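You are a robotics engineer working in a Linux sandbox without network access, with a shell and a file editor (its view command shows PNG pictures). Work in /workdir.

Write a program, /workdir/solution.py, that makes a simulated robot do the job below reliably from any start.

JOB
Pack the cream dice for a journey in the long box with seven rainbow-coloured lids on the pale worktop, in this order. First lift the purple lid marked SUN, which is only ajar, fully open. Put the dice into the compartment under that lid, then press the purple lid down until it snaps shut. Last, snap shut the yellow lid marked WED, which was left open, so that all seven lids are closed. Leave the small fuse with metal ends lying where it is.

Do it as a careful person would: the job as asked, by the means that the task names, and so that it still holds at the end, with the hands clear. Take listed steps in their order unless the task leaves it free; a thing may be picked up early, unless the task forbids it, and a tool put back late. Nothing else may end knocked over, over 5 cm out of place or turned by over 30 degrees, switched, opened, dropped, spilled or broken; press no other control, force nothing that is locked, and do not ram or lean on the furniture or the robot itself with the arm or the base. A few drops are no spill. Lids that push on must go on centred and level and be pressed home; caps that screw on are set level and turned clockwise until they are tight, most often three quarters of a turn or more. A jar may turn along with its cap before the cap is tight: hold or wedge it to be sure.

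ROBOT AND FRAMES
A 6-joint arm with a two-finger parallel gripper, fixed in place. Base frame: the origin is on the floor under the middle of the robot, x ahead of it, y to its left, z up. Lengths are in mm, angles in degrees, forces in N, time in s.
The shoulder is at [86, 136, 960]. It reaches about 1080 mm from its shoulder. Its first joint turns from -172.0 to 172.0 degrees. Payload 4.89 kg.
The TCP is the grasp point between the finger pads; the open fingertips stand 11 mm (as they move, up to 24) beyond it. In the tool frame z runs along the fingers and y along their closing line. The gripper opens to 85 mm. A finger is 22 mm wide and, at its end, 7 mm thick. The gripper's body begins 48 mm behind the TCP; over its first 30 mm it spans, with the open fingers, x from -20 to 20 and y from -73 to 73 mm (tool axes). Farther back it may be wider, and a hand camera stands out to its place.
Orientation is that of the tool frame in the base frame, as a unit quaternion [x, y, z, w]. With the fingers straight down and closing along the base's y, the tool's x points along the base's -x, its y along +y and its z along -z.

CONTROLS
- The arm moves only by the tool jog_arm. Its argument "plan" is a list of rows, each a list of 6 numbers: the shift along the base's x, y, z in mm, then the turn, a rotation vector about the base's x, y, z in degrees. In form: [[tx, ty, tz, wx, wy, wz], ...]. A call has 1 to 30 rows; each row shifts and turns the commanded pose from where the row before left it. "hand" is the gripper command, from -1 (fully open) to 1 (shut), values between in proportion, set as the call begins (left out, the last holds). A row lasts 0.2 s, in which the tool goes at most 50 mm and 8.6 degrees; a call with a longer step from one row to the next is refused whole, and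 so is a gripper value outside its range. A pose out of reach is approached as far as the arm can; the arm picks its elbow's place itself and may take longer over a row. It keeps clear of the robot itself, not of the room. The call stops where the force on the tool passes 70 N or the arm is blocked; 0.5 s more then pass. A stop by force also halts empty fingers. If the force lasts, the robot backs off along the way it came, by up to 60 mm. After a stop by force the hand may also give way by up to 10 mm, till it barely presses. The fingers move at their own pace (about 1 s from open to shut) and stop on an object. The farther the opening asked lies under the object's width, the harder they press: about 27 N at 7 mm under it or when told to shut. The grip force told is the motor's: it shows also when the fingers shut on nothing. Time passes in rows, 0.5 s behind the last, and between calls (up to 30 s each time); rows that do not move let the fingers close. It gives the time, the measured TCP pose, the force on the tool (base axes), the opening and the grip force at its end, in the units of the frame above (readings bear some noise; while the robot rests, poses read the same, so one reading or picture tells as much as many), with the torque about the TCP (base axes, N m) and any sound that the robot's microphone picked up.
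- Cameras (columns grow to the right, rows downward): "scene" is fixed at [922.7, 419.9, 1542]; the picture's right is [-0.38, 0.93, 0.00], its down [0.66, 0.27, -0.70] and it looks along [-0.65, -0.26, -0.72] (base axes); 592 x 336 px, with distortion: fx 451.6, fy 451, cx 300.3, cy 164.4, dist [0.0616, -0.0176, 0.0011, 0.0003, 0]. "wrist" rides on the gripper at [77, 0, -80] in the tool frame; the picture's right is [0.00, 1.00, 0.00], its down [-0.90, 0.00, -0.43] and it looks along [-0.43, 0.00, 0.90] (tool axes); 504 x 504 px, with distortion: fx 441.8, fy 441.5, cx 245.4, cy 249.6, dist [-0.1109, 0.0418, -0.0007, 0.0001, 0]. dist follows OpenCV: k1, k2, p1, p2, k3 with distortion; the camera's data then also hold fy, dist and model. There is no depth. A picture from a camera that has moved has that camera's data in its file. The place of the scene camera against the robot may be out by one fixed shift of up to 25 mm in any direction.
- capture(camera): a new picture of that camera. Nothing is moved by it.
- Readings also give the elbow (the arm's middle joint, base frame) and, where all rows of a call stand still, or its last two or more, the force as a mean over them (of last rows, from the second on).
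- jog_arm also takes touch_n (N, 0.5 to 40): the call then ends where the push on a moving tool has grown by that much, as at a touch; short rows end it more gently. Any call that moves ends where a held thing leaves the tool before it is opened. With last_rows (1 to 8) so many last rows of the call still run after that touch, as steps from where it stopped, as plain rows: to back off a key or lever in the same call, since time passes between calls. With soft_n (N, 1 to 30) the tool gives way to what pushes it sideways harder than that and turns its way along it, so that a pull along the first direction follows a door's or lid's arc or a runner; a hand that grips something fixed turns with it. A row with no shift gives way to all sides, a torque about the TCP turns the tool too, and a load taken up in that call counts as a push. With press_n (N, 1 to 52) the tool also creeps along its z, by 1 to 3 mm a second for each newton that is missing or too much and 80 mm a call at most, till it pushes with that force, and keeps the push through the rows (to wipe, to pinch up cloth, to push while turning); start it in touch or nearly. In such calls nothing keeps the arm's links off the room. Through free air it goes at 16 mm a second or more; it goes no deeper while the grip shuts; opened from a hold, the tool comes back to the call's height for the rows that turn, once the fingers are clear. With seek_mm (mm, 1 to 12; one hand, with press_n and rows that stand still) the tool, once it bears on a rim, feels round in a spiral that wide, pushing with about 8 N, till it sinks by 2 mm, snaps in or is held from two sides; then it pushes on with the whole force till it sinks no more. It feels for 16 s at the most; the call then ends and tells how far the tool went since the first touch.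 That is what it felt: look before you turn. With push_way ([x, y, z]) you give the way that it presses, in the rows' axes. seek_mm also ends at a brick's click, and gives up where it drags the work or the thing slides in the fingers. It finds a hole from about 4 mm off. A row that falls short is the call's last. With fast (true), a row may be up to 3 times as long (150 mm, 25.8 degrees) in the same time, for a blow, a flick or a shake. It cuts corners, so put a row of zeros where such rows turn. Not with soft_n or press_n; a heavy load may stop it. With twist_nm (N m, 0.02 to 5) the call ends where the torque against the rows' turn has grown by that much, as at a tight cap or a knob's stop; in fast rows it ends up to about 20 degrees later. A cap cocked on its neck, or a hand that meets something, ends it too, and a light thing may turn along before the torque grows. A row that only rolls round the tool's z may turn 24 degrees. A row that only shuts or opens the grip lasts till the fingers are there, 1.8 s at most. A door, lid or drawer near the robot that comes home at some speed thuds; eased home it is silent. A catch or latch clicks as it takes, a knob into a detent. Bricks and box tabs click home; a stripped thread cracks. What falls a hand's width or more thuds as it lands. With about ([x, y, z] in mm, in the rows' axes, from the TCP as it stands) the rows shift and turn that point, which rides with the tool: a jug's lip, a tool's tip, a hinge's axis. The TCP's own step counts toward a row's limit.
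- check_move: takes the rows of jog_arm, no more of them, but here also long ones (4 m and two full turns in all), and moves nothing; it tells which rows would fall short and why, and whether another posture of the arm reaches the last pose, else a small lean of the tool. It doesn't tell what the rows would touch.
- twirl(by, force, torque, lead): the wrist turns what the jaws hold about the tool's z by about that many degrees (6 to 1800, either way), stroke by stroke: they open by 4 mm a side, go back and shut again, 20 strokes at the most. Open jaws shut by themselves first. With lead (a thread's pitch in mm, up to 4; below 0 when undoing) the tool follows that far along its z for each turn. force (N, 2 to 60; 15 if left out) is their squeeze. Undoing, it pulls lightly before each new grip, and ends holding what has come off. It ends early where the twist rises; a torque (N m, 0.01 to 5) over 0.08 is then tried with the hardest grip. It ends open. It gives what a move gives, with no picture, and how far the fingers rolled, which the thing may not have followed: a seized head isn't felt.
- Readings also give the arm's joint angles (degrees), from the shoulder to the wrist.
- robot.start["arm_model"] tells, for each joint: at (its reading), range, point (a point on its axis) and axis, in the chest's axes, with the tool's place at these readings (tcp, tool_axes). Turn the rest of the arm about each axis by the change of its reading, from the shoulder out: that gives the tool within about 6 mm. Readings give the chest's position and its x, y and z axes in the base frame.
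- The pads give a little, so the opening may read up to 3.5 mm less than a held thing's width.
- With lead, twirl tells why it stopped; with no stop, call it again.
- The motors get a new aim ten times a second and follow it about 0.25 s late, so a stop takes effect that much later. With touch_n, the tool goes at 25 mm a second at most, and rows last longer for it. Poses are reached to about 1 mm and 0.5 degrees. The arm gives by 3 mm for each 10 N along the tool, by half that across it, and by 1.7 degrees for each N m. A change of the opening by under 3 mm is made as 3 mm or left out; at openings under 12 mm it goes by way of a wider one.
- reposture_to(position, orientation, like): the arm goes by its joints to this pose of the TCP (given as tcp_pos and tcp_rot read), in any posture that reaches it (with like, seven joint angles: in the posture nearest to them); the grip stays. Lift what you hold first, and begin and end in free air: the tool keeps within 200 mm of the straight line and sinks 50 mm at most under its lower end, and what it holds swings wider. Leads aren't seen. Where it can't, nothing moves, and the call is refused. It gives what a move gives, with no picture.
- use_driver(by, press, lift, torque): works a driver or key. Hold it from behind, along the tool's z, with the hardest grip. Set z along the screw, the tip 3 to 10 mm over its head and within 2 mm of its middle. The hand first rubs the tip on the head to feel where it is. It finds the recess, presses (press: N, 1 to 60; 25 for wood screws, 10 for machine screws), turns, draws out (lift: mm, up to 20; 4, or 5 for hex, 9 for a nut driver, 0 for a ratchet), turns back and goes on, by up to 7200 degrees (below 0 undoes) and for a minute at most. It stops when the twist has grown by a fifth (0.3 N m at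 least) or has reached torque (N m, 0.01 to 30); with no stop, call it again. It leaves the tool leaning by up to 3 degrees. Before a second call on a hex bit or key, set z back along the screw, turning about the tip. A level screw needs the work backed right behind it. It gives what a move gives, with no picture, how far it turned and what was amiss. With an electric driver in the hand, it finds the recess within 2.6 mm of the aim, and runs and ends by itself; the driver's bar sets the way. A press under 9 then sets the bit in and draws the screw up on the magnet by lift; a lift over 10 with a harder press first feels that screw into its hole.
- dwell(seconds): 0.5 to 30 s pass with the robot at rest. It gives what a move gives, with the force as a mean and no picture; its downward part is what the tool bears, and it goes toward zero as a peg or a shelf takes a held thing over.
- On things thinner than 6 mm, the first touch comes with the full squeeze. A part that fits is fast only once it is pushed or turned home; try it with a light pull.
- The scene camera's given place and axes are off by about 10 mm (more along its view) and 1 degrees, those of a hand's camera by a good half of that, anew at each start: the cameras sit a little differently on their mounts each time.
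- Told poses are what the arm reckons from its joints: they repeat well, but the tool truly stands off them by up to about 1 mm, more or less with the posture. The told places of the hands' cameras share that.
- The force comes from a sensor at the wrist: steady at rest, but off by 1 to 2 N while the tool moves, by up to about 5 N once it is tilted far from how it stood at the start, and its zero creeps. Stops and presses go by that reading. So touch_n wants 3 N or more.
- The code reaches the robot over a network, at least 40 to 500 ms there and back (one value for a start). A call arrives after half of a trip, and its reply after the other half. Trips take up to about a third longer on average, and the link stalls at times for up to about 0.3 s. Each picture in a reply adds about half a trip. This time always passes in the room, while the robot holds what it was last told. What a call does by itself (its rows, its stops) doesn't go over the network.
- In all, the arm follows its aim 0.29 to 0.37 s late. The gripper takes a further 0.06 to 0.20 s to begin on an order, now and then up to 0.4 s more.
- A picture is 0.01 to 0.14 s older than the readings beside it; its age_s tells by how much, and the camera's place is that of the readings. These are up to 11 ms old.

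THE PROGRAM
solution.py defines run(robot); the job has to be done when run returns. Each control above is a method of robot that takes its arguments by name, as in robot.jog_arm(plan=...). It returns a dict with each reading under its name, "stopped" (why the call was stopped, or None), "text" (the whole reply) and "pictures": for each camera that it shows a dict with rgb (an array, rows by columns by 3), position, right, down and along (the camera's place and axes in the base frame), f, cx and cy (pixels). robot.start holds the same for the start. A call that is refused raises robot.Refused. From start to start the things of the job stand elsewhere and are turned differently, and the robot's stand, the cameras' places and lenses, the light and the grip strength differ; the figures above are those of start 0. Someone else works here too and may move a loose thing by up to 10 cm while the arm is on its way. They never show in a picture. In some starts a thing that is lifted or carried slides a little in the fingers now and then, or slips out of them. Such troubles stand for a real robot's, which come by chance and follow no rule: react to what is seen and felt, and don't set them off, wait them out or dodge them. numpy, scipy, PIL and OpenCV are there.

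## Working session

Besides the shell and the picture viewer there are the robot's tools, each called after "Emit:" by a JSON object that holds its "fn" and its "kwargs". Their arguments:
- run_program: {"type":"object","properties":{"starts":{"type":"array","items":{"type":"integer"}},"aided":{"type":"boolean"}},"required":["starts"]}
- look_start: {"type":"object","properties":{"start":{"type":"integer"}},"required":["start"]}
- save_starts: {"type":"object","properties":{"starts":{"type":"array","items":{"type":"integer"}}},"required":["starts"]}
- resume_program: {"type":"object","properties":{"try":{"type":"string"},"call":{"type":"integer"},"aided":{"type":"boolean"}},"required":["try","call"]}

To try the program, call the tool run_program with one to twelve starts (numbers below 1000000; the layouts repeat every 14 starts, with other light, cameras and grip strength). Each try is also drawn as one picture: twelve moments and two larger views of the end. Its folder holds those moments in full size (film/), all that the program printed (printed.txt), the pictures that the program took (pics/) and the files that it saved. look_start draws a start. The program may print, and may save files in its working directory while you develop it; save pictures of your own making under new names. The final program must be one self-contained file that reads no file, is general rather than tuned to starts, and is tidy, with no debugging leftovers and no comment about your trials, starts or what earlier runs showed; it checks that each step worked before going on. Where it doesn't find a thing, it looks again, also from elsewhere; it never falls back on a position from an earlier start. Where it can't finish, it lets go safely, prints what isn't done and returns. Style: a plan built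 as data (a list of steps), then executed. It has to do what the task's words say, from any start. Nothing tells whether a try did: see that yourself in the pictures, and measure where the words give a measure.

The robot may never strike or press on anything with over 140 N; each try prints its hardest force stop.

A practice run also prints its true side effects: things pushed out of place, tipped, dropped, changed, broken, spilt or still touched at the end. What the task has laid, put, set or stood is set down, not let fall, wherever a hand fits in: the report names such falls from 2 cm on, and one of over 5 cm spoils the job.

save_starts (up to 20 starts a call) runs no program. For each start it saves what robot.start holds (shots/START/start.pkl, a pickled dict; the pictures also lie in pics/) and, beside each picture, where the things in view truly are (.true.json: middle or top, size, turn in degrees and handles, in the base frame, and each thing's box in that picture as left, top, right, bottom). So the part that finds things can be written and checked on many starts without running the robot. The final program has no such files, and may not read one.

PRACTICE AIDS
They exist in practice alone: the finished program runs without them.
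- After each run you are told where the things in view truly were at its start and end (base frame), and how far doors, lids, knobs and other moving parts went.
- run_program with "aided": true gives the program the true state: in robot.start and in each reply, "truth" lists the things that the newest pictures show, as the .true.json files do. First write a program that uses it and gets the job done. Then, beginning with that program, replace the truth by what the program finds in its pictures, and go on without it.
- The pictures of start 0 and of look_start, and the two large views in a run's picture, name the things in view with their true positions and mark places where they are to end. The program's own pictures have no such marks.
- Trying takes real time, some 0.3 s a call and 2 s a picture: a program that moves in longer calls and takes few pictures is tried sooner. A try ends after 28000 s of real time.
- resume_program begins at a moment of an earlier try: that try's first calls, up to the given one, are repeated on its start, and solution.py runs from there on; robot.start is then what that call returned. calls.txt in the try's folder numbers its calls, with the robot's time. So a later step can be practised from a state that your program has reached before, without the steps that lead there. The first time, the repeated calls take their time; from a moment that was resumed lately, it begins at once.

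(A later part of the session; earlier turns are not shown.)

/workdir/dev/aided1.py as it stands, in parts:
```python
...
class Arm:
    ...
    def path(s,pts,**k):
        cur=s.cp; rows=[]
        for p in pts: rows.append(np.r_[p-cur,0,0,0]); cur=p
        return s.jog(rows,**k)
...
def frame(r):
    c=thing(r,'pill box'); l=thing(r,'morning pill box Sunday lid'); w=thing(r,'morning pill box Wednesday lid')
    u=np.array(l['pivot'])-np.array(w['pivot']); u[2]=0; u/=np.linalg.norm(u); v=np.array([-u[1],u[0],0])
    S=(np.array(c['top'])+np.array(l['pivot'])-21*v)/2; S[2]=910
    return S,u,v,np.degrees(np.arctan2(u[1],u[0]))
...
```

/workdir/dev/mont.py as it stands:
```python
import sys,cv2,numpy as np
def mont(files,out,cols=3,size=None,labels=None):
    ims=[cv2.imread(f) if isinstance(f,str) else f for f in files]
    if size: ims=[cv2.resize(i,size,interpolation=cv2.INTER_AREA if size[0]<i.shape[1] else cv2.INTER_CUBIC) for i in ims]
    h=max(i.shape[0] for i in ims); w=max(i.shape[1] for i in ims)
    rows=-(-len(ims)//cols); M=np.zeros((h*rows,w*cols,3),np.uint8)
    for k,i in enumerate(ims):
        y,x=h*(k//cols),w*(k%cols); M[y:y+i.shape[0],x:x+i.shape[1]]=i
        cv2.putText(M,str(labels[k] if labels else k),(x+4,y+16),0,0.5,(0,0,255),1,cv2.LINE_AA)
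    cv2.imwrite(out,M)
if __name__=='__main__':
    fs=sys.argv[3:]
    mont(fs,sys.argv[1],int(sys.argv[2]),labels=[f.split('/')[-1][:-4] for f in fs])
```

View /workdir/m.png

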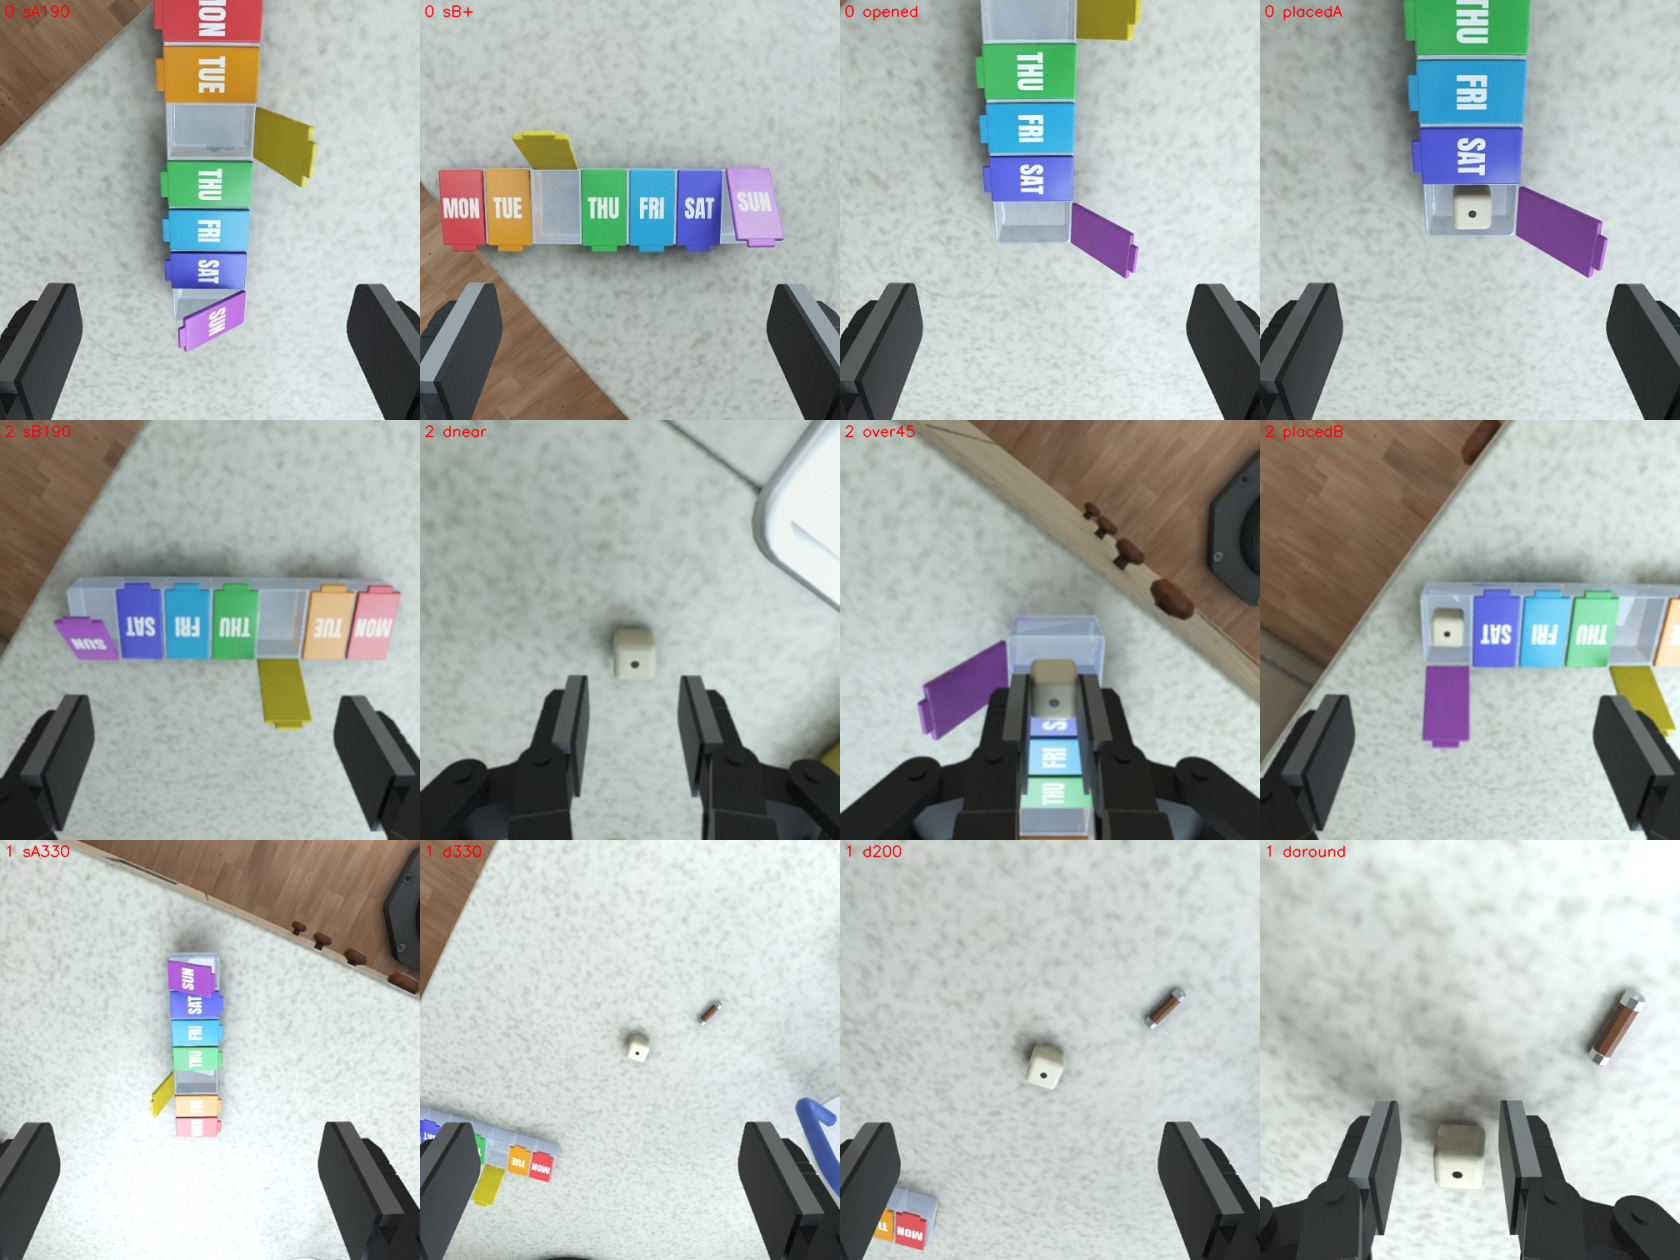

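```bash
cd /workdir; cat > dev/v0.py <<'EOF'
import numpy as np, cv2
def balance(rgb):
    x=rgb.astype(np.float32).reshape(-1,3)[::5]
    hi,lo=x.max(1),x.min(1)
    ok=(hi<252)&(hi-lo<0.35*hi)
    y=x[ok]; y=y[y.sum(1)>=np.percentile(y.sum(1),55)]
    m=np.median(y/y.mean(1,keepdims=True),0)
    return m
EOF
python3 - <<'EOF'
import sys,json,pickle,numpy as np,cv2
sys.path.insert(0,'dev')
from v0 import *
days=['Monday','Tuesday','Wednesday','Thursday','Friday','Saturday','Sunday']
acc={d:[] for d in days}
for i in range(54):
    d=pickle.load(open(f'shots/{i}/start.pkl','rb'))
    for cam in('scene','wrist'):
        rgb=d['pictures'][cam]['rgb']; g=balance(rgb); x=rgb/g
        if cam=='wrist' and i<0: print(g)
        a=x[...,0]-(x[...,1]+x[...,2])/2; b=.866*(x[...,1]-x[...,2]); c=(a+1j*b)/(x.max(2)+20)
        for t in json.load(open(f'shots/{i}/pics/000_{cam}.true.json'))['things']:
            for dd in days:
                if dd in t['name'] and 'box' in t:
                    l,tp,r,bt=t['box']; w,h=r-l,bt-tp
                    if w<6 or h<6 or (cam=='wrist' and bt>300 and not 130<l<370): continue
                    p=c[tp+h//3:bt-h//3+1,l+w//3:r-w//3+1].ravel()
                    if len(p)<3: continue
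                    p=p[np.abs(p)>=np.median(np.abs(p))]; m=np.median(p.real)+1j*np.median(p.imag)
                    acc[dd].append((np.degrees(np.angle(m)),abs(m)))
for dd in days:
    A=np.array(acc[dd]); 
    print(dd,len(A),'hue',np.percentile(A[:,0],[0,5,25,50,75,95,100]).round(0),'sat',np.percentile(A[:,1],[0,5,25,50,95]).round(2))
EOF
```

```text
Monday 41 hue [-79. -14. -10.  -3.  -3.  -2.  -2.] sat [0.11 0.13 0.21 0.42 0.49]
Tuesday 37 hue [23. 25. 34. 36. 37. 44. 59.] sat [0.1  0.16 0.26 0.49 0.58]
Wednesday 72 hue [49. 50. 52. 54. 56. 62. 84.] sat [0.27 0.33 0.43 0.6  0.65]
Thursday 36 hue [ 56. 133. 135. 138. 143. 152. 155.] sat [0.12 0.15 0.3  0.38 0.45]
Friday 33 hue [-173. -167. -163. -162. -161. -157. -156.] sat [0.14 0.16 0.43 0.51 0.57]
Saturday 29 hue [-128. -126. -123. -122. -122.  -82.  -75.] sat [0.17 0.2  0.4  0.44 0.51]
Sunday 72 hue [-89. -86. -80. -77. -75. -64. -58.] sat [0.08 0.14 0.24 0.29 0.39]
```

```bash
cd /workdir; python3 - <<'EOF'
import pickle,sys,cv2,numpy as np
sys.path.insert(0,'dev')
from mont import mont
from v0 import *
ims=[]
for s,t,(x,y) in ((0,'sA190',(170,90)),(2,'sB190',(300,160)),(0,'sB+',(310,150))):
    l=[x for x in pickle.load(open(f'runs/008_start{s}/log.pkl','rb')) if x['tag']==t][0]
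    rgb=l['pic']['rgb']; X=rgb/balance(rgb); X=X[y:y+170,x:x+170]
    a=X[...,0]-(X[...,1]+X[...,2])/2; b=.866*(X[...,1]-X[...,2]); c=np.abs(a+1j*b)/(X.max(2)+20)
    ims+= [np.clip(X[...,::-1],0,255).astype(np.uint8), cv2.cvtColor(np.clip(c*450,0,255).astype(np.uint8),cv2.COLOR_GRAY2BGR)]
mont(ims[0::2]+ims[1::2],'m.png',3,size=(510,510))
EOF
```

```text
(no output)
```

View /workdir/m.png

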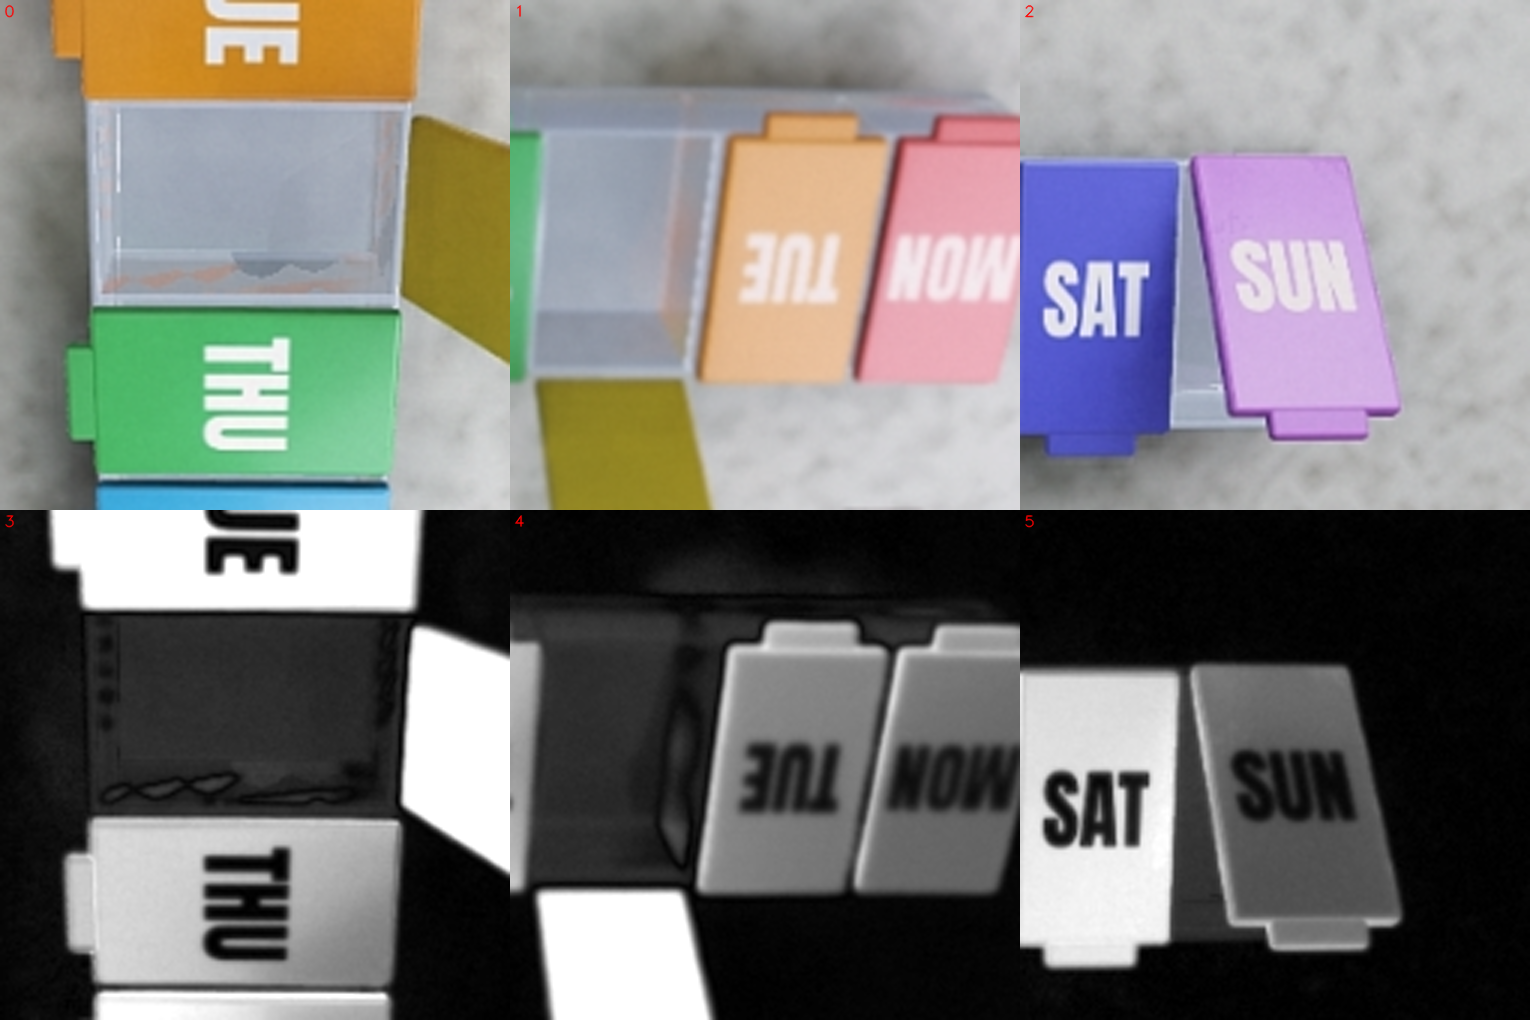

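```bash
cd /workdir; python3 - <<'EOF'
import pickle,sys,cv2,numpy as np,json
sys.path.insert(0,'dev')
from mont import mont
from v0 import *
A=[];B=[];lab=[]
def add(rgb,x,y,h,name):
    X=rgb/balance(rgb)
    Y=((X[...,0]+X[...,1])/2-X[...,2])/(X.max(2)+20)
    sl=np.s_[max(0,y-h):y+h,max(0,x-h):x+h]
    Y=Y[sl]; Y=Y-np.median(Y)
    A.append(cv2.resize(rgb[sl][...,::-1],(150,150),interpolation=cv2.INTER_CUBIC)); B.append(cv2.resize(cv2.cvtColor(np.clip(80+Y*1000,0,255).astype(np.uint8),cv2.COLOR_GRAY2BGR),(150,150),interpolation=cv2.INTER_CUBIC)); lab.append(name)
for cam,h,ids in (('wrist',45,(1,8,12,17,20,23,24,28,29,32)),('scene',22,(0,11,14,15,20,25,26,40,47,48))):
    for i in ids:
        b=[t for t in json.load(open(f'shots/{i}/pics/000_{cam}.true.json'))['things'] if t['name']=='wooden dice'][0]['box']
        add(pickle.load(open(f'shots/{i}/start.pkl','rb'))['pictures'][cam]['rgb'],(b[0]+b[2])//2,(b[1]+b[3])//2,h,f'{i}{cam[0]}')
for s,t,x,y in ((0,'d200',250,250),(0,'dnear',245,280),(0,'lift',245,330),(0,'over45',245,330),(0,'placedA',250,250),(2,'dnear',255,280),(2,'over45',255,330),(2,'placedB',220,250),(1,'d200',245,270),(1,'daround',240,370)):
    l=[x for x in pickle.load(open(f'runs/008_start{s}/log.pkl','rb')) if x['tag']==t][0]; add(l['pic']['rgb'],x,y,70,f'{s}{t}')
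ims=[];L=[]
for r in range(3): ims+=A[r*10:r*10+10]+B[r*10:r*10+10]; L+=lab[r*10:r*10+10]*2
mont(ims,'m.png',10,labels=L)
EOF
```

```text
(no output)
```

View /workdir/m.png

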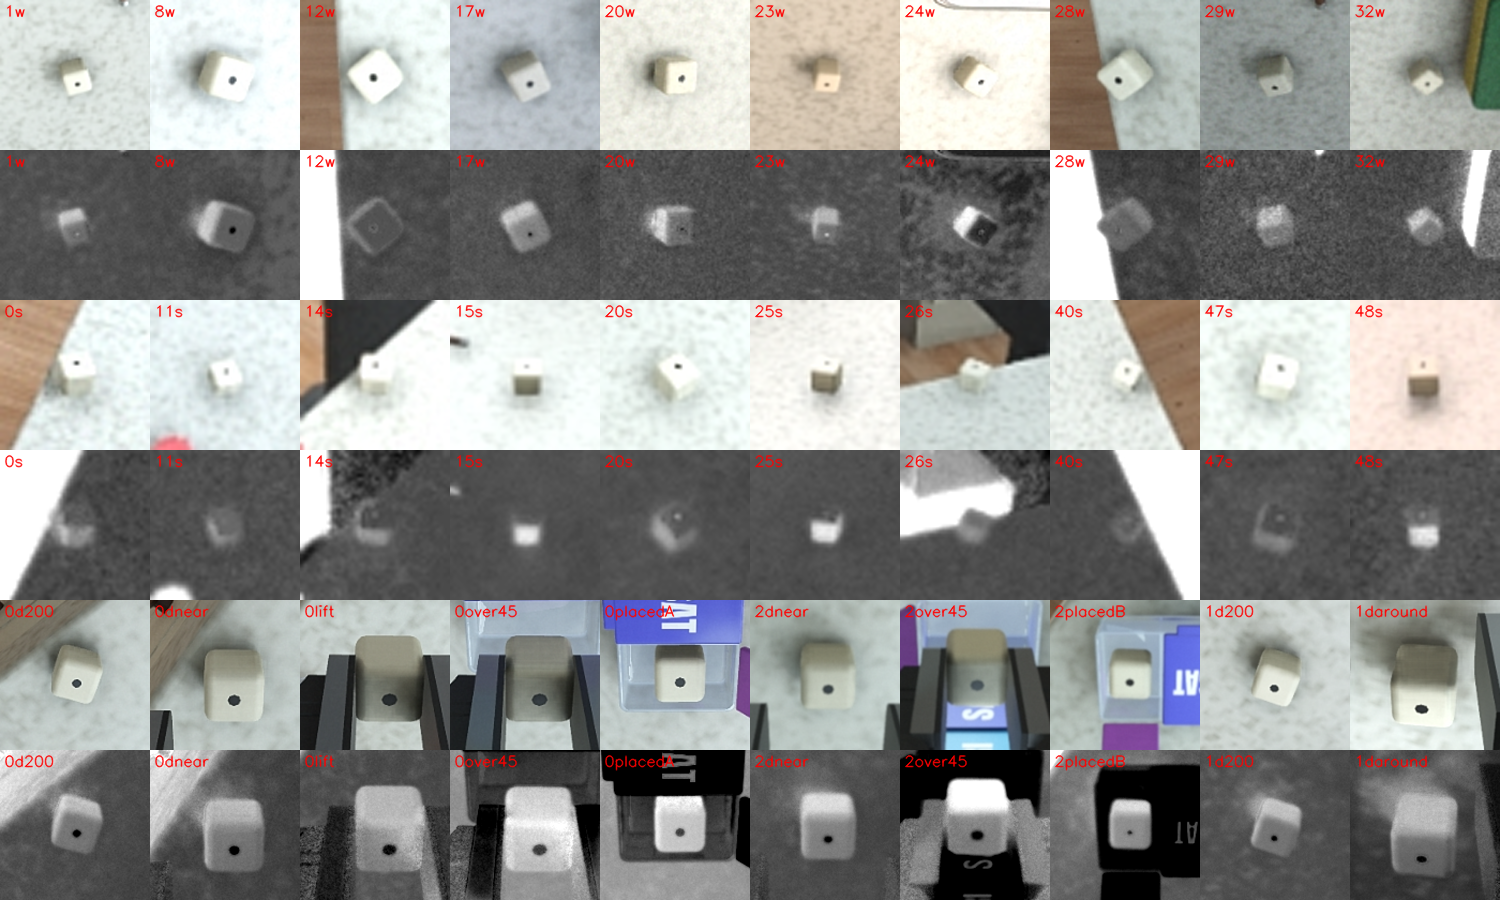

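```bash
cd /workdir; cat > dev/p1_base.py <<'EOF'
"""Pack the dice into the SUN compartment of the pill box and snap the open lids shut.

The scene camera gives a first idea of where things are. The wrist camera, calibrated
against the box's lids, measures the box, the lids and the dice before and after each step.
Lengths are in mm and angles in degrees.
"""
from collections import namedtuple
from itertools import product

import cv2
import numpy as np
from scipy.ndimage import map_coordinates, maximum_filter
from scipy.optimize import least_squares
from scipy.spatial.transform import Rotation

# The box's frame stands on the worktop under the middle of the SUN compartment:
# u runs from MON to SUN, v from the lids' tabs to their hinges, z up.
Lid = namedtuple("Lid", "name u hue")
LIDS = MON, TUE, WED, THU, FRI, SAT, SUN = tuple(
    Lid(name, 26.0 * (i - 6), hue) for i, (name, hue) in enumerate(
        [("MON", -4), ("TUE", 36), ("WED", 54), ("THU", 138), ("FRI", 198), ("SAT", 238), ("SUN", 283)]))
SHUT_LIDS = (MON, TUE, THU, FRI, SAT)
BOX_MIDDLE = -78.0
RIM, FLOOR = 22.0, 4.0
HINGE_V, HINGE_Z = 21.0, 23.0
LID_HALF_WIDTH, LID_LENGTH, LID_THICKNESS = 12.3, 42.0, 2.7
TAB_HALF_WIDTH, TAB_END = 7.0, 46.0
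LID_TOP = HINGE_Z + LID_THICKNESS
FULLY_OPEN = 125.0
DICE, DICE_ROUNDING = 18.0, 2.5

# The hand, in the tool's frame.
STROKE = 85.0
TIP = 23.7
PAD_HALF_WIDTH, PAD_THICKNESS = 11.0, 6.6

X, Y, Z = np.eye(3)
Pose = namedtuple("Pose", "position axes")


class Trouble(Exception):
    """A step didn't go as it should."""


# ---------------------------------------------------------------- geometry

def unit(vectors):
    return vectors / np.maximum(np.linalg.norm(vectors, axis=-1, keepdims=True), 1e-9)


def turn(rotation_vectors):
    return Rotation.from_rotvec(np.radians(rotation_vectors)).as_matrix()


def turn_between(axes, other):
    return np.degrees(Rotation.from_matrix(other @ axes.T).as_rotvec())


def wrap(angle, period=360.0):
    return (angle + period / 2) % period - period / 2


def bearing(vector):
    return np.degrees(np.arctan2(vector[1], vector[0]))


def grid(*axes):
    return np.array(list(product(*axes)), float)


def climb(score, start, steps, rounds):
    """Pattern search for the best parameters; score takes one row of them per guess."""
    best, steps = np.array(start, float), np.array(steps, float)
    moves = grid(*[(0, -1, 1)] * len(best))
    for _ in range(rounds):
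        values = score(best + moves * steps)
        i = int(np.argmax(values))
        best, value = best + moves[i] * steps, values[i]
        steps = steps * (0.5 if i == 0 else 0.9)
    return best, float(value)


class Box:
    """Where the pill box stands."""

    def __init__(self, x, y, z, yaw):
        self.origin, self.yaw = np.array([x, y, z], float), float(yaw)
        self.axes = turn(Z * yaw)
        self.u, self.v = self.axes[:, 0], self.axes[:, 1]

    @property
    def parameters(self):
        return np.append(self.origin, self.yaw)

    def to_base(self, points):
        return self.origin + np.asarray(points, float) @ self.axes.T

    def to_box(self, points):
        return (points - self.origin) @ self.axes

    def gap_to(self, other):
        ends = [(0, 0, 0), (MON.u, 0, 0)]
        return np.linalg.norm(self.to_base(ends) - other.to_base(ends), axis=1).max()


def lid_points(lid, angle, points):
    """Box-frame places of points given as (across the lid, out from its hinge, off its underside)."""
    across, out, off = np.moveaxis(np.asarray(points, float), -1, 0)
    cos, sin = np.cos(np.radians(angle)), np.sin(np.radians(angle))
    return np.stack(np.broadcast_arrays(
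        lid.u + across, HINGE_V - out * cos + off * sin, HINGE_Z + out * sin + off * cos), -1)


def hand_blocks(opening):
    """Blocks (low corner, high corner) that enclose the fingers, their links, the body and the camera."""
    tip, inner = TIP - 12.7 * (opening / STROKE) ** 3, opening / 2
    blocks = [((-40, -60, -200), (40, 60, -60)), ((40, -25, -112), (108, 25, -68))]
    for half_width, thickness, back, front in ((PAD_HALF_WIDTH, PAD_THICKNESS, 38, 0), (8, 13.5, 42, 6),
                                               (16, 22, 54, 40), (20, 40, 85, 52)):
        blocks.append(((-half_width, inner, tip - back), (half_width, inner + thickness, tip - front)))
        blocks.append(((-half_width, -inner - thickness, tip - back), (half_width, -inner, tip - front)))
    return np.array(blocks, float)


def corners(block):
    return grid(*block.T)

EOF
cat > dev/p2_vision.py <<'EOF'

# ---------------------------------------------------------------- pictures

class View:
    """One picture with its camera. Colours are scaled so that the worktop is grey and reads about 1."""

    def __init__(self, picture, tool=None, opening=STROKE, mount=np.zeros(6)):
        rgb = picture["rgb"].astype(np.float32)
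        red, green, blue = np.moveaxis(rgb / self._worktop_colour(rgb), 2, 0)
        brightest = np.maximum(np.maximum(red, green), blue) + 0.1
        self.chroma = ((red - (green + blue) / 2) + 0.866j * (green - blue)) / brightest
        self.light = (red + green + blue) / 3
        self.yellow = ((red + green) / 2 - blue) / brightest
        self.focal = np.array([picture["f"], picture.get("fy", picture["f"])])
        self.centre = np.array([picture["cx"], picture["cy"]])
        self.distortion = np.array(picture.get("dist", np.zeros(5)), float)
        told_axes = np.column_stack([picture[name] for name in ("right", "down", "along")])
        self.told = Pose(np.array(picture["position"], float), Rotation.from_matrix(told_axes).as_matrix())
        self.tool = tool
        self.remount(mount)
        self.unhidden = np.ones(self.light.shape, np.uint8)
        if tool is not None:
            self._hide_fingers(opening, 6 if mount.any() else 22)

    @staticmethod
    def _worktop_colour(rgb):
        pixels = rgb.reshape(-1, 3)[::5]
        high, low = pixels.max(1), pixels.min(1)
        pale = (high < 252) & (high - low < 0.35 * high)
        if pale.sum() < 100:
            return np.full(3, max(np.median(high), 1), np.float32)
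        pale = pixels[pale]
        pale = pale[pale.sum(1) >= np.percentile(pale.sum(1), 55)]
        return np.median(pale / pale.mean(1, keepdims=True), 0) * np.percentile(pixels.mean(1), 70)

    def _hide_fingers(self, opening, margin):
        for block in hand_blocks(opening)[2:]:
            pixels = self.project(self.tool.position + corners(block) @ self.tool.axes.T)
            cv2.fillConvexPoly(self.unhidden, cv2.convexHull(np.round(pixels).astype(np.int32)), 0)
        self.unhidden = cv2.erode(self.unhidden, np.ones((2 * margin + 1,) * 2, np.uint8))

    def remount(self, mount):
        """Correct the camera's told place by a shift and a turn in its own axes."""
        self.position = self.told.position + self.told.axes @ mount[:3]
        self.axes = self.told.axes @ turn(mount[3:])

    def project(self, points):
        local = (points - self.position) @ self.axes
        depth = np.maximum(local[..., 2], 1.0)
        x, y = np.clip(local[..., 0] / depth, -1.5, 1.5), np.clip(local[..., 1] / depth, -1.5, 1.5)
        k1, k2, p1, p2, k3 = self.distortion
        r2 = np.minimum(x * x + y * y, 1.2)
        radial = 1 + r2 * (k1 + r2 * (k2 + r2 * k3))
        return self.centre + self.focal * np.stack([
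            x * radial + 2 * p1 * x * y + p2 * (r2 + 2 * x * x),
            y * radial + 2 * p2 * x * y + p1 * (r2 + 2 * y * y)], -1)

    def at_height(self, pixels, z):
        """The points at height z that these pixels show."""
        flat = (np.array(pixels, float).reshape(-1, 1, 2) - self.centre) / self.focal
        flat = cv2.undistortPoints(flat, np.eye(3), self.distortion).reshape(-1, 2)
        rays = np.column_stack([flat, np.ones(len(flat))]) @ self.axes.T
        return self.position + rays * ((z - self.position[2]) / np.minimum(rays[:, 2], -0.05))[:, None]

    def shows(self, pixels):
        return sample(self.unhidden, pixels, order=0, mode="constant") > 0

    def tint(self, lid):
        """How much each pixel has the colour of this lid, from 0 to 1."""
        off_hue = wrap(np.degrees(np.angle(self.chroma)) - lid.hue)
        return np.clip((np.abs(self.chroma) - 0.04) / 0.07, 0, 1) * np.exp(-(off_hue / 19) ** 4)


def sample(image, pixels, order=1, mode="nearest"):
    return map_coordinates(image, [pixels[..., 1], pixels[..., 0]], order=order, mode=mode)


def blur(image, sigma):
    return cv2.GaussianBlur(image.astype(np.float32), (0, 0), float(sigma))


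def peaks(image, spacing, count):
    rows, columns = np.nonzero((image == maximum_filter(image, int(spacing))) & (image > 0))
    order = np.argsort(-image[rows, columns])[:count]
    return np.column_stack([columns[order], rows[order]])


# ---------------------------------------------------------------- seeing the box

def find_box(view, heights):
    """Search a picture for the row of coloured lids on a worktop at one of these heights."""
    tints = {lid: blur(view.tint(lid), 1.0) for lid in SHUT_LIDS}
    spots = np.vstack([grid((-8, 8), (-16, -11, 11, 16), [LID_TOP]), grid((-6, 6), (-38, 34), [LID_TOP])])
    weights = np.r_[np.full(8, 1 / 8), np.full(4, -1 / 4)]

    def score(guesses):
        axes, total = turn(guesses[:, 3:] * Z), 0
        for lid in SHUT_LIDS:
            pixels = view.project(guesses[:, None, :3] + (spots + X * lid.u) @ axes.transpose(0, 2, 1))
            total = total + sample(tints[lid], pixels, mode="constant") @ weights
        return total / len(SHUT_LIDS)

    def placed(anchor, pixel, rows):
        """Guesses from rows of (pixel shift, worktop height, yaw) of one lid's middle."""
        middle = view.at_height(pixel + rows[:, :2], rows[:, 2] + LID_TOP)
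        return np.column_stack([middle - turn(rows[:, 3:] * Z) @ (anchor.u, 0, LID_TOP), rows[:, 3]])

    size = view.focal[0] * 26 / max(0.8 * (view.position[2] - np.mean(heights)) / -view.axes[2, 2], 100)
    rows = grid([0], [0], heights, np.arange(0, 360, 5))
    found = []
    for anchor in (TUE, THU, FRI):
        blobs = blur(tints[anchor], 0.45 * size) - blur(tints[anchor], 1.3 * size)
        for pixel in peaks(blobs - 0.02, size, 4):
            values = score(placed(anchor, pixel, rows))
            found.append((values.max(), anchor, pixel, rows[np.argmax(values)]))
    best, best_value = None, 0.4
    for _, anchor, pixel, row in sorted(found, key=lambda f: -f[0])[:4]:
        steps = (size / 5, size / 5, np.ptp(heights) / 12, 3)
        row, value = climb(lambda r: score(placed(anchor, pixel, r)), row, steps, 10)
        if value > best_value:
            best, best_value = Box(*placed(anchor, pixel, row[None])[0]), value
    return best


def lid_edges():
    """Points on the borders of the lids that stay shut: place, outward normal, colour within and beyond."""
    edges = []
    for lid in SHUT_LIDS:
        borders = [(u, HINGE_V + BACK, Y, None) for u in np.linspace(-9, 9, 5)]
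        borders += [(u, HINGE_V - LID_LENGTH, -Y, None) for u in (-9.7, 9.7)]
        borders += [(u, HINGE_V - TAB_END, -Y, None) for u in (-4, 0, 4)]
        for side in (-1, 1):
            borders.append((side * TAB_HALF_WIDTH, HINGE_V - TAB_END + 1.8, side * X, None))
            neighbour = next((other for other in SHUT_LIDS if other.u == lid.u + 26 * side), None)
            if neighbour is None or side > 0:
                borders += [(side * (13 if neighbour else LID_HALF_WIDTH), v, side * X, neighbour)
                            for v in (-17, -14, -11, 11, 14, 17)]
        for u, v, normal, neighbour in borders:
            beyond = np.exp(1j * np.radians(neighbour.hue)) if neighbour else 0
            edges.append(((lid.u + u, v, LID_TOP - LID_THICKNESS / 2), normal,
                          np.exp(1j * np.radians(lid.hue)), beyond))
    return [np.array(column) for column in zip(*edges)]

BACK=0.0; BULGE=1.0
EDGES = lid_edges()


def match_edges(view, box, reach):
    """Find the lids' borders within reach (mm) of where box puts them: model points, pixels, pixel normals."""
    points, normals, within, beyond = EDGES
    facing = np.sum((box.to_box(view.position) - points) * normals, 1) > 0
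    points = points + np.outer(np.where(facing, -BULGE, BULGE) * (beyond == 0), Z)
    pixels = view.project(box.to_base(points))
    tangents = unit(view.project(box.to_base(points + np.cross(normals, Z))) - pixels)
    across = np.column_stack([-tangents[:, 1], tangents[:, 0]])
    scale = np.sum((view.project(box.to_base(points + normals)) - pixels) * across, 1)
    across *= np.sign(scale)[:, None]
    offsets = np.outer(np.abs(scale) * reach + 2.0, np.linspace(-1, 1, 33))
    lines = pixels[:, None] + offsets[..., None] * across[:, None]
    colours = sum(sample(view.chroma, lines + shift * tangents[:, None]) for shift in (-1, 0, 1)) / 3
    contrast = (within - beyond) / np.abs(within - beyond)
    drops = np.maximum(-np.diff((colours * np.conj(contrast)[:, None]).real, axis=1), 0)
    steepest = np.maximum(drops - 0.3 * drops.max(1, keepdims=True), 0) + 1e-12
    middles = (offsets[:, 1:] + offsets[:, :-1]) / 2
    shift = np.sum(steepest * middles, 1) / steepest.sum(1)
    inside = colours[:, :8].mean(1) * np.conj(within)
    good = (view.shows(lines).all(1) & (drops.sum(1) > 0.06)
            & (inside.real > 0.05) & (np.abs(np.angle(inside, deg=True)) < 22))
    return points[good], (pixels + shift[:, None] * across)[good], across[good]


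def edge_misfit(view, box, match):
    points, pixels, across = match
    return np.sum((view.project(box.to_base(points)) - pixels) * across, 1)


def fit_box(view, box, free=(0, 1, 3)):
    """Refine the free parameters of box on one picture; None if the picture doesn't bear it out."""
    free = list(free)

    def varied(change):
        parameters = box.parameters
        parameters[free] += change
        return Box(*parameters)

    for reach in (3.0, 2.0, 1.0):
        match = match_edges(view, box, reach)
        if len(match[0]) < 14:
            return None
        fit = least_squares(lambda c: np.r_[edge_misfit(view, varied(c), match), 0.05 * c],
                            np.zeros(len(free)), loss="soft_l1", f_scale=0.5)
        box = varied(fit.x)
    fitting = np.abs(edge_misfit(view, box, match)) < 1.5
    return box if fitting.sum() >= 14 and fitting.mean() > 0.7 else None


def calibrate(views, boxes):
    """Fit the wrist camera's mount and one box to pictures from several sides; also gives the worst misfit."""
    def misfits(parameters):
        for view in views:
            view.remount(parameters[:6])
        return [edge_misfit(view, Box(*parameters[6:]), match) for view, match in zip(views, matches)]

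    def residuals(parameters):
        return np.concatenate(misfits(parameters) + [parameters[:3] / 5, parameters[3:6] / 0.7])

    parameters = np.r_[np.zeros(6), boxes[-1].parameters]
    for _ in range(3):
        matches = [match_edges(view, box, 1.0) for view, box in zip(views, boxes)]
        parameters = least_squares(residuals, parameters, loss="soft_l1", f_scale=0.5, x_scale="jac").x
        worst = max(np.median(np.abs(misfit)) if len(misfit) else np.inf for misfit in misfits(parameters))
        boxes = [Box(*parameters[6:])] * len(views)
    return parameters[:6], boxes[0], worst


def lid_angle(view, box, lid):
    """How far a lid stands open: the angle at which its outline covers its colour best. None if unseen."""
    tint = view.tint(lid) * view.unhidden
    plate = grid((-LID_HALF_WIDTH, LID_HALF_WIDTH), (0, LID_LENGTH), (0, LID_THICKNESS))
    tab = grid((-TAB_HALF_WIDTH, TAB_HALF_WIDTH), (LID_LENGTH, TAB_END), (0, LID_THICKNESS))
    angles, gains, cover = np.arange(-4, FULLY_OPEN + 6), [], []
    for angle in angles:
        mask = np.zeros(tint.shape, np.uint8)
        for block in (plate, tab):
            pixels = view.project(box.to_base(lid_points(lid, angle, block)))
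            cv2.fillConvexPoly(mask, cv2.convexHull(np.round(16 * pixels).astype(np.int32)), 1, shift=4)
        covered = tint[(mask & view.unhidden) > 0]
        gains.append(np.sum(covered - 0.4))
        cover.append(covered.mean() if len(covered) > 300 else 0)
    best = int(np.argmax(gains))
    return float(angles[best]) if cover[best] > 0.5 else None

EOF
cat > dev/common.py <<'EOF'
import pickle,json,sys,numpy as np,cv2,glob
sys.path.insert(0,'/workdir/dev')
from mont import mont
days=['Monday','Tuesday','Wednesday','Thursday','Friday','Saturday','Sunday']
def true_box(things):
    T={t['name']:t for t in things}; A=[];B=[]
    for k,d in enumerate(days):
        t=T.get(f'morning pill box {d} lid')
        if t:
            u=26*(k-6); th=np.radians(t['now']); c,s=np.cos(th),np.sin(th)
            A+=[(u,21),(u,21-22*c+1*s),(u,21-44*c)]; B+=[t['pivot'][:2],t['centre'][:2],t['handles'][0][:2]]
    if 'pill box' in T: A.append((0,0));B.append(T['pill box']['top'][:2])
    if 'morning pill box' in T: A.append((-78,0));B.append(T['morning pill box']['centre'][:2])
    a=np.array(A,float)@[1,1j]; b=np.array(B,float)@[1,1j]
    r=np.sum((b-b.mean())*np.conj(a-a.mean())); r/=abs(r); o=b.mean()-r*a.mean()
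    return np.array([o.real,o.imag,910,np.degrees(np.angle(r))])
def shot(i):
    d=pickle.load(open(f'/workdir/shots/{i}/start.pkl','rb'))
    T=[]
    for c in('scene','wrist'): T+=json.load(open(f'/workdir/shots/{i}/pics/000_{c}.true.json'))['things']
    return d,T
def thing(T,name):
    for t in T:
        if t['name']==name: return t
EOF
cat > dev/t_find.py <<'EOF'
from common import *
import time
exec(open('dev/p1_base.py').read()+open('dev/p2_vision.py').read())
for i in range(54):
    d,T=shot(i); tb=Box(*true_box(T)); s=f'{i:2d}'
    for cam in('scene','wrist'):
        t=time.time()
        v=View(d['pictures'][cam],None if cam=='scene' else Pose(np.array(d['tcp_pos']),Rotation.from_quat(d['tcp_rot']).as_matrix()))
        b=find_box(v,np.arange(760,1061,25))
        s+='  |  '+(f"{(b.to_base((-78,0,0))-tb.to_base((-78,0,0))).round(0)} {wrap(b.yaw-tb.yaw):.1f}" if b else 'none').ljust(26)+f' {time.time()-t:.2f}s'
    print(s)
EOF
python3 dev/t_find.py
```

```text
 0  |  [-8. 18.  2.] 1.5          0.24s  |  none                       0.28s
 1  |  [  2. -14.   2.] -1.0      0.21s  |  [  0. -11.  -2.] -0.8      0.25s
 2  |  [ 3. 20. 18.] 0.1          0.24s  |  [ 1.  0. -9.] -3.1         0.27s
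 3  |  [ 1. 19. 10.] 0.5          0.19s  |  [-30.  -5.   6.] -0.9      0.27s
 4  |  [-7.  8.  5.] -0.3         0.20s  |  [ -3.   6. -13.] 0.1       0.28s
 5  |  [-2. 10.  8.] 1.0          0.19s  |  [-20.  -9.   7.] -7.7      0.30s
 6  |  [ 6.  9. 15.] -2.3         0.17s  |  [-8. -6. 11.] 1.1          0.26s
 7  |  [-32.   2.   7.] 1.9       0.18s  |  [ 0. -1. -6.] -0.8         0.27s
 8  |  [37. 10.  7.] 1.2          0.19s  |  [-12.   2.   5.] 0.5       0.30s
 9  |  [-13.  10. -16.] -0.0      0.18s  |  none                       0.29s
10  |  [  2. -20.  -3.] 0.8       0.19s  |  none                       0.26s
11  |  [-24.  15.  15.] 1.1       0.19s  |  none                       0.29s
12  |  [ -1. -14.  -5.] -0.1      0.18s  |  [-23.   3.  13.] 1.7       0.27s
13  |  [-16.  15. -16.] 1.6       0.19s  |  [ 3.  1. -6.] -0.3         0.29s
14  |  [-9. -8.  4.] 0.6          0.19s  |  [ 10.   2. -15.] -1.3      0.25s
15  |  none                       0.18s  |  none                       0.29s
16  |  none                       0.20s  |  [ 17.  -2. -26.] -0.7      0.27s
17  |  [12. 22.  7.] -1.8         0.19s  |  [  7.  11. -18.] -1.7      0.30s
18  |  [ 10. -37.   7.] 2.0       0.20s  |  [ 13.  19. -16.] 0.0       0.29s
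19  |  [-5. 28.  3.] 0.7          0.20s  |  [-37. -11.  26.] -5.4      0.26s
20  |  [ 18. -21.  -9.] 1.9       0.19s  |  [-1. -1. -9.] 2.5          0.26s
21  |  [-19.  34.  25.] 0.5       0.19s  |  none                       0.26s
22  |  [-29.  12.  35.] 2.3       0.18s  |  none                       0.26s
23  |  [-18.  16.   5.] -3.2      0.17s  |  [ 5. -2.  6.] 1.4          0.26s
24  |  [3. 6. 7.] -0.4            0.18s  |  [ -1.  -3. -12.] 1.9       0.27s
25  |  none                       0.18s  |  none                       0.28s
26  |  [-17.  23.  22.] -0.7      0.18s  |  none                       0.30s
27  |  [10. -1. 10.] 2.4          0.19s  |  [0. 8. 3.] -0.5            0.27s
28  |  [ 1. -1. 14.] 0.8          0.20s  |  [-3. -3.  3.] 1.1          0.28s
29  |  [-26.   4.  48.] -4.3      0.19s  |  [-483.  356. -169.] -102.9 0.30s
30  |  [ 9. 17.  0.] -0.2         0.20s  |  [-7.  1. 12.] -3.0         0.29s
31  |  [ 5. 14. 23.] 0.7          0.27s  |  none                       0.36s
32  |  [-11.   2.   4.] -0.0      0.32s  |  [11. -4. -3.] -1.6         0.34s
33  |  [ 11.  39. -16.] 0.9       0.20s  |  [-20. -12.  26.] -8.1      0.28s
34  |  [ -8.   0. -14.] -0.8      0.19s  |  none                       0.29s
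35  |  [12. -3. 12.] -2.7         0.19s  |  [ 1.  4. -3.] -0.1         0.30s
36  |  [-21.  17.  32.] 1.3       0.19s  |  none                       0.29s
37  |  [  2. -13.  33.] -2.6      0.18s  |  none                       0.28s
38  |  [22.  2. 27.] 2.6          0.20s  |  [-12.   1.   1.] 0.8       0.30s
39  |  [-2. 14. -7.] -2.0         0.19s  |  none                       0.28s
40  |  [-25. -20.  36.] 0.6       0.19s  |  none                       0.27s
41  |  [ 8. -2. 22.] -0.8         0.17s  |  [-15.  -6.  -1.] -4.7      0.26s
42  |  [-3.  6.  2.] -1.1         0.19s  |  [-7. -4.  0.] 1.9          0.27s
43  |  [10. -0. 13.] -0.3         0.19s  |  none                       0.25s
44  |  [  6. -23.  10.] -0.1      0.20s  |  none                       0.27s
45  |  [ 0. -3. 28.] -0.4         0.20s  |  none                       0.28s
46  |  [17. -1.  7.] -2.9         0.19s  |  [-2. -1. -3.] 0.0          0.29s
47  |  [ 11. -12.  21.] 1.2       0.20s  |  none                       0.27s
48  |  [-5.  6.  6.] -4.4         0.18s  |  [ 1. -7.  2.] 0.4          0.26s
49  |  [-20.  -7.  -7.] -0.1      0.18s  |  none                       0.28s
50  |  [-19.   3.   2.] -0.4      0.20s  |  none                       0.28s
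51  |  [8. 3. 9.] 0.1             0.19s  |  [  4.  -3. -18.] 1.1       0.29s
52  |  [16.  1. -2.] 2.6          0.19s  |  [-3. -3. 12.] 0.9          0.27s
53  |  [ 6. 23. 23.] -0.8         0.21s  |  none                       0.28s
```

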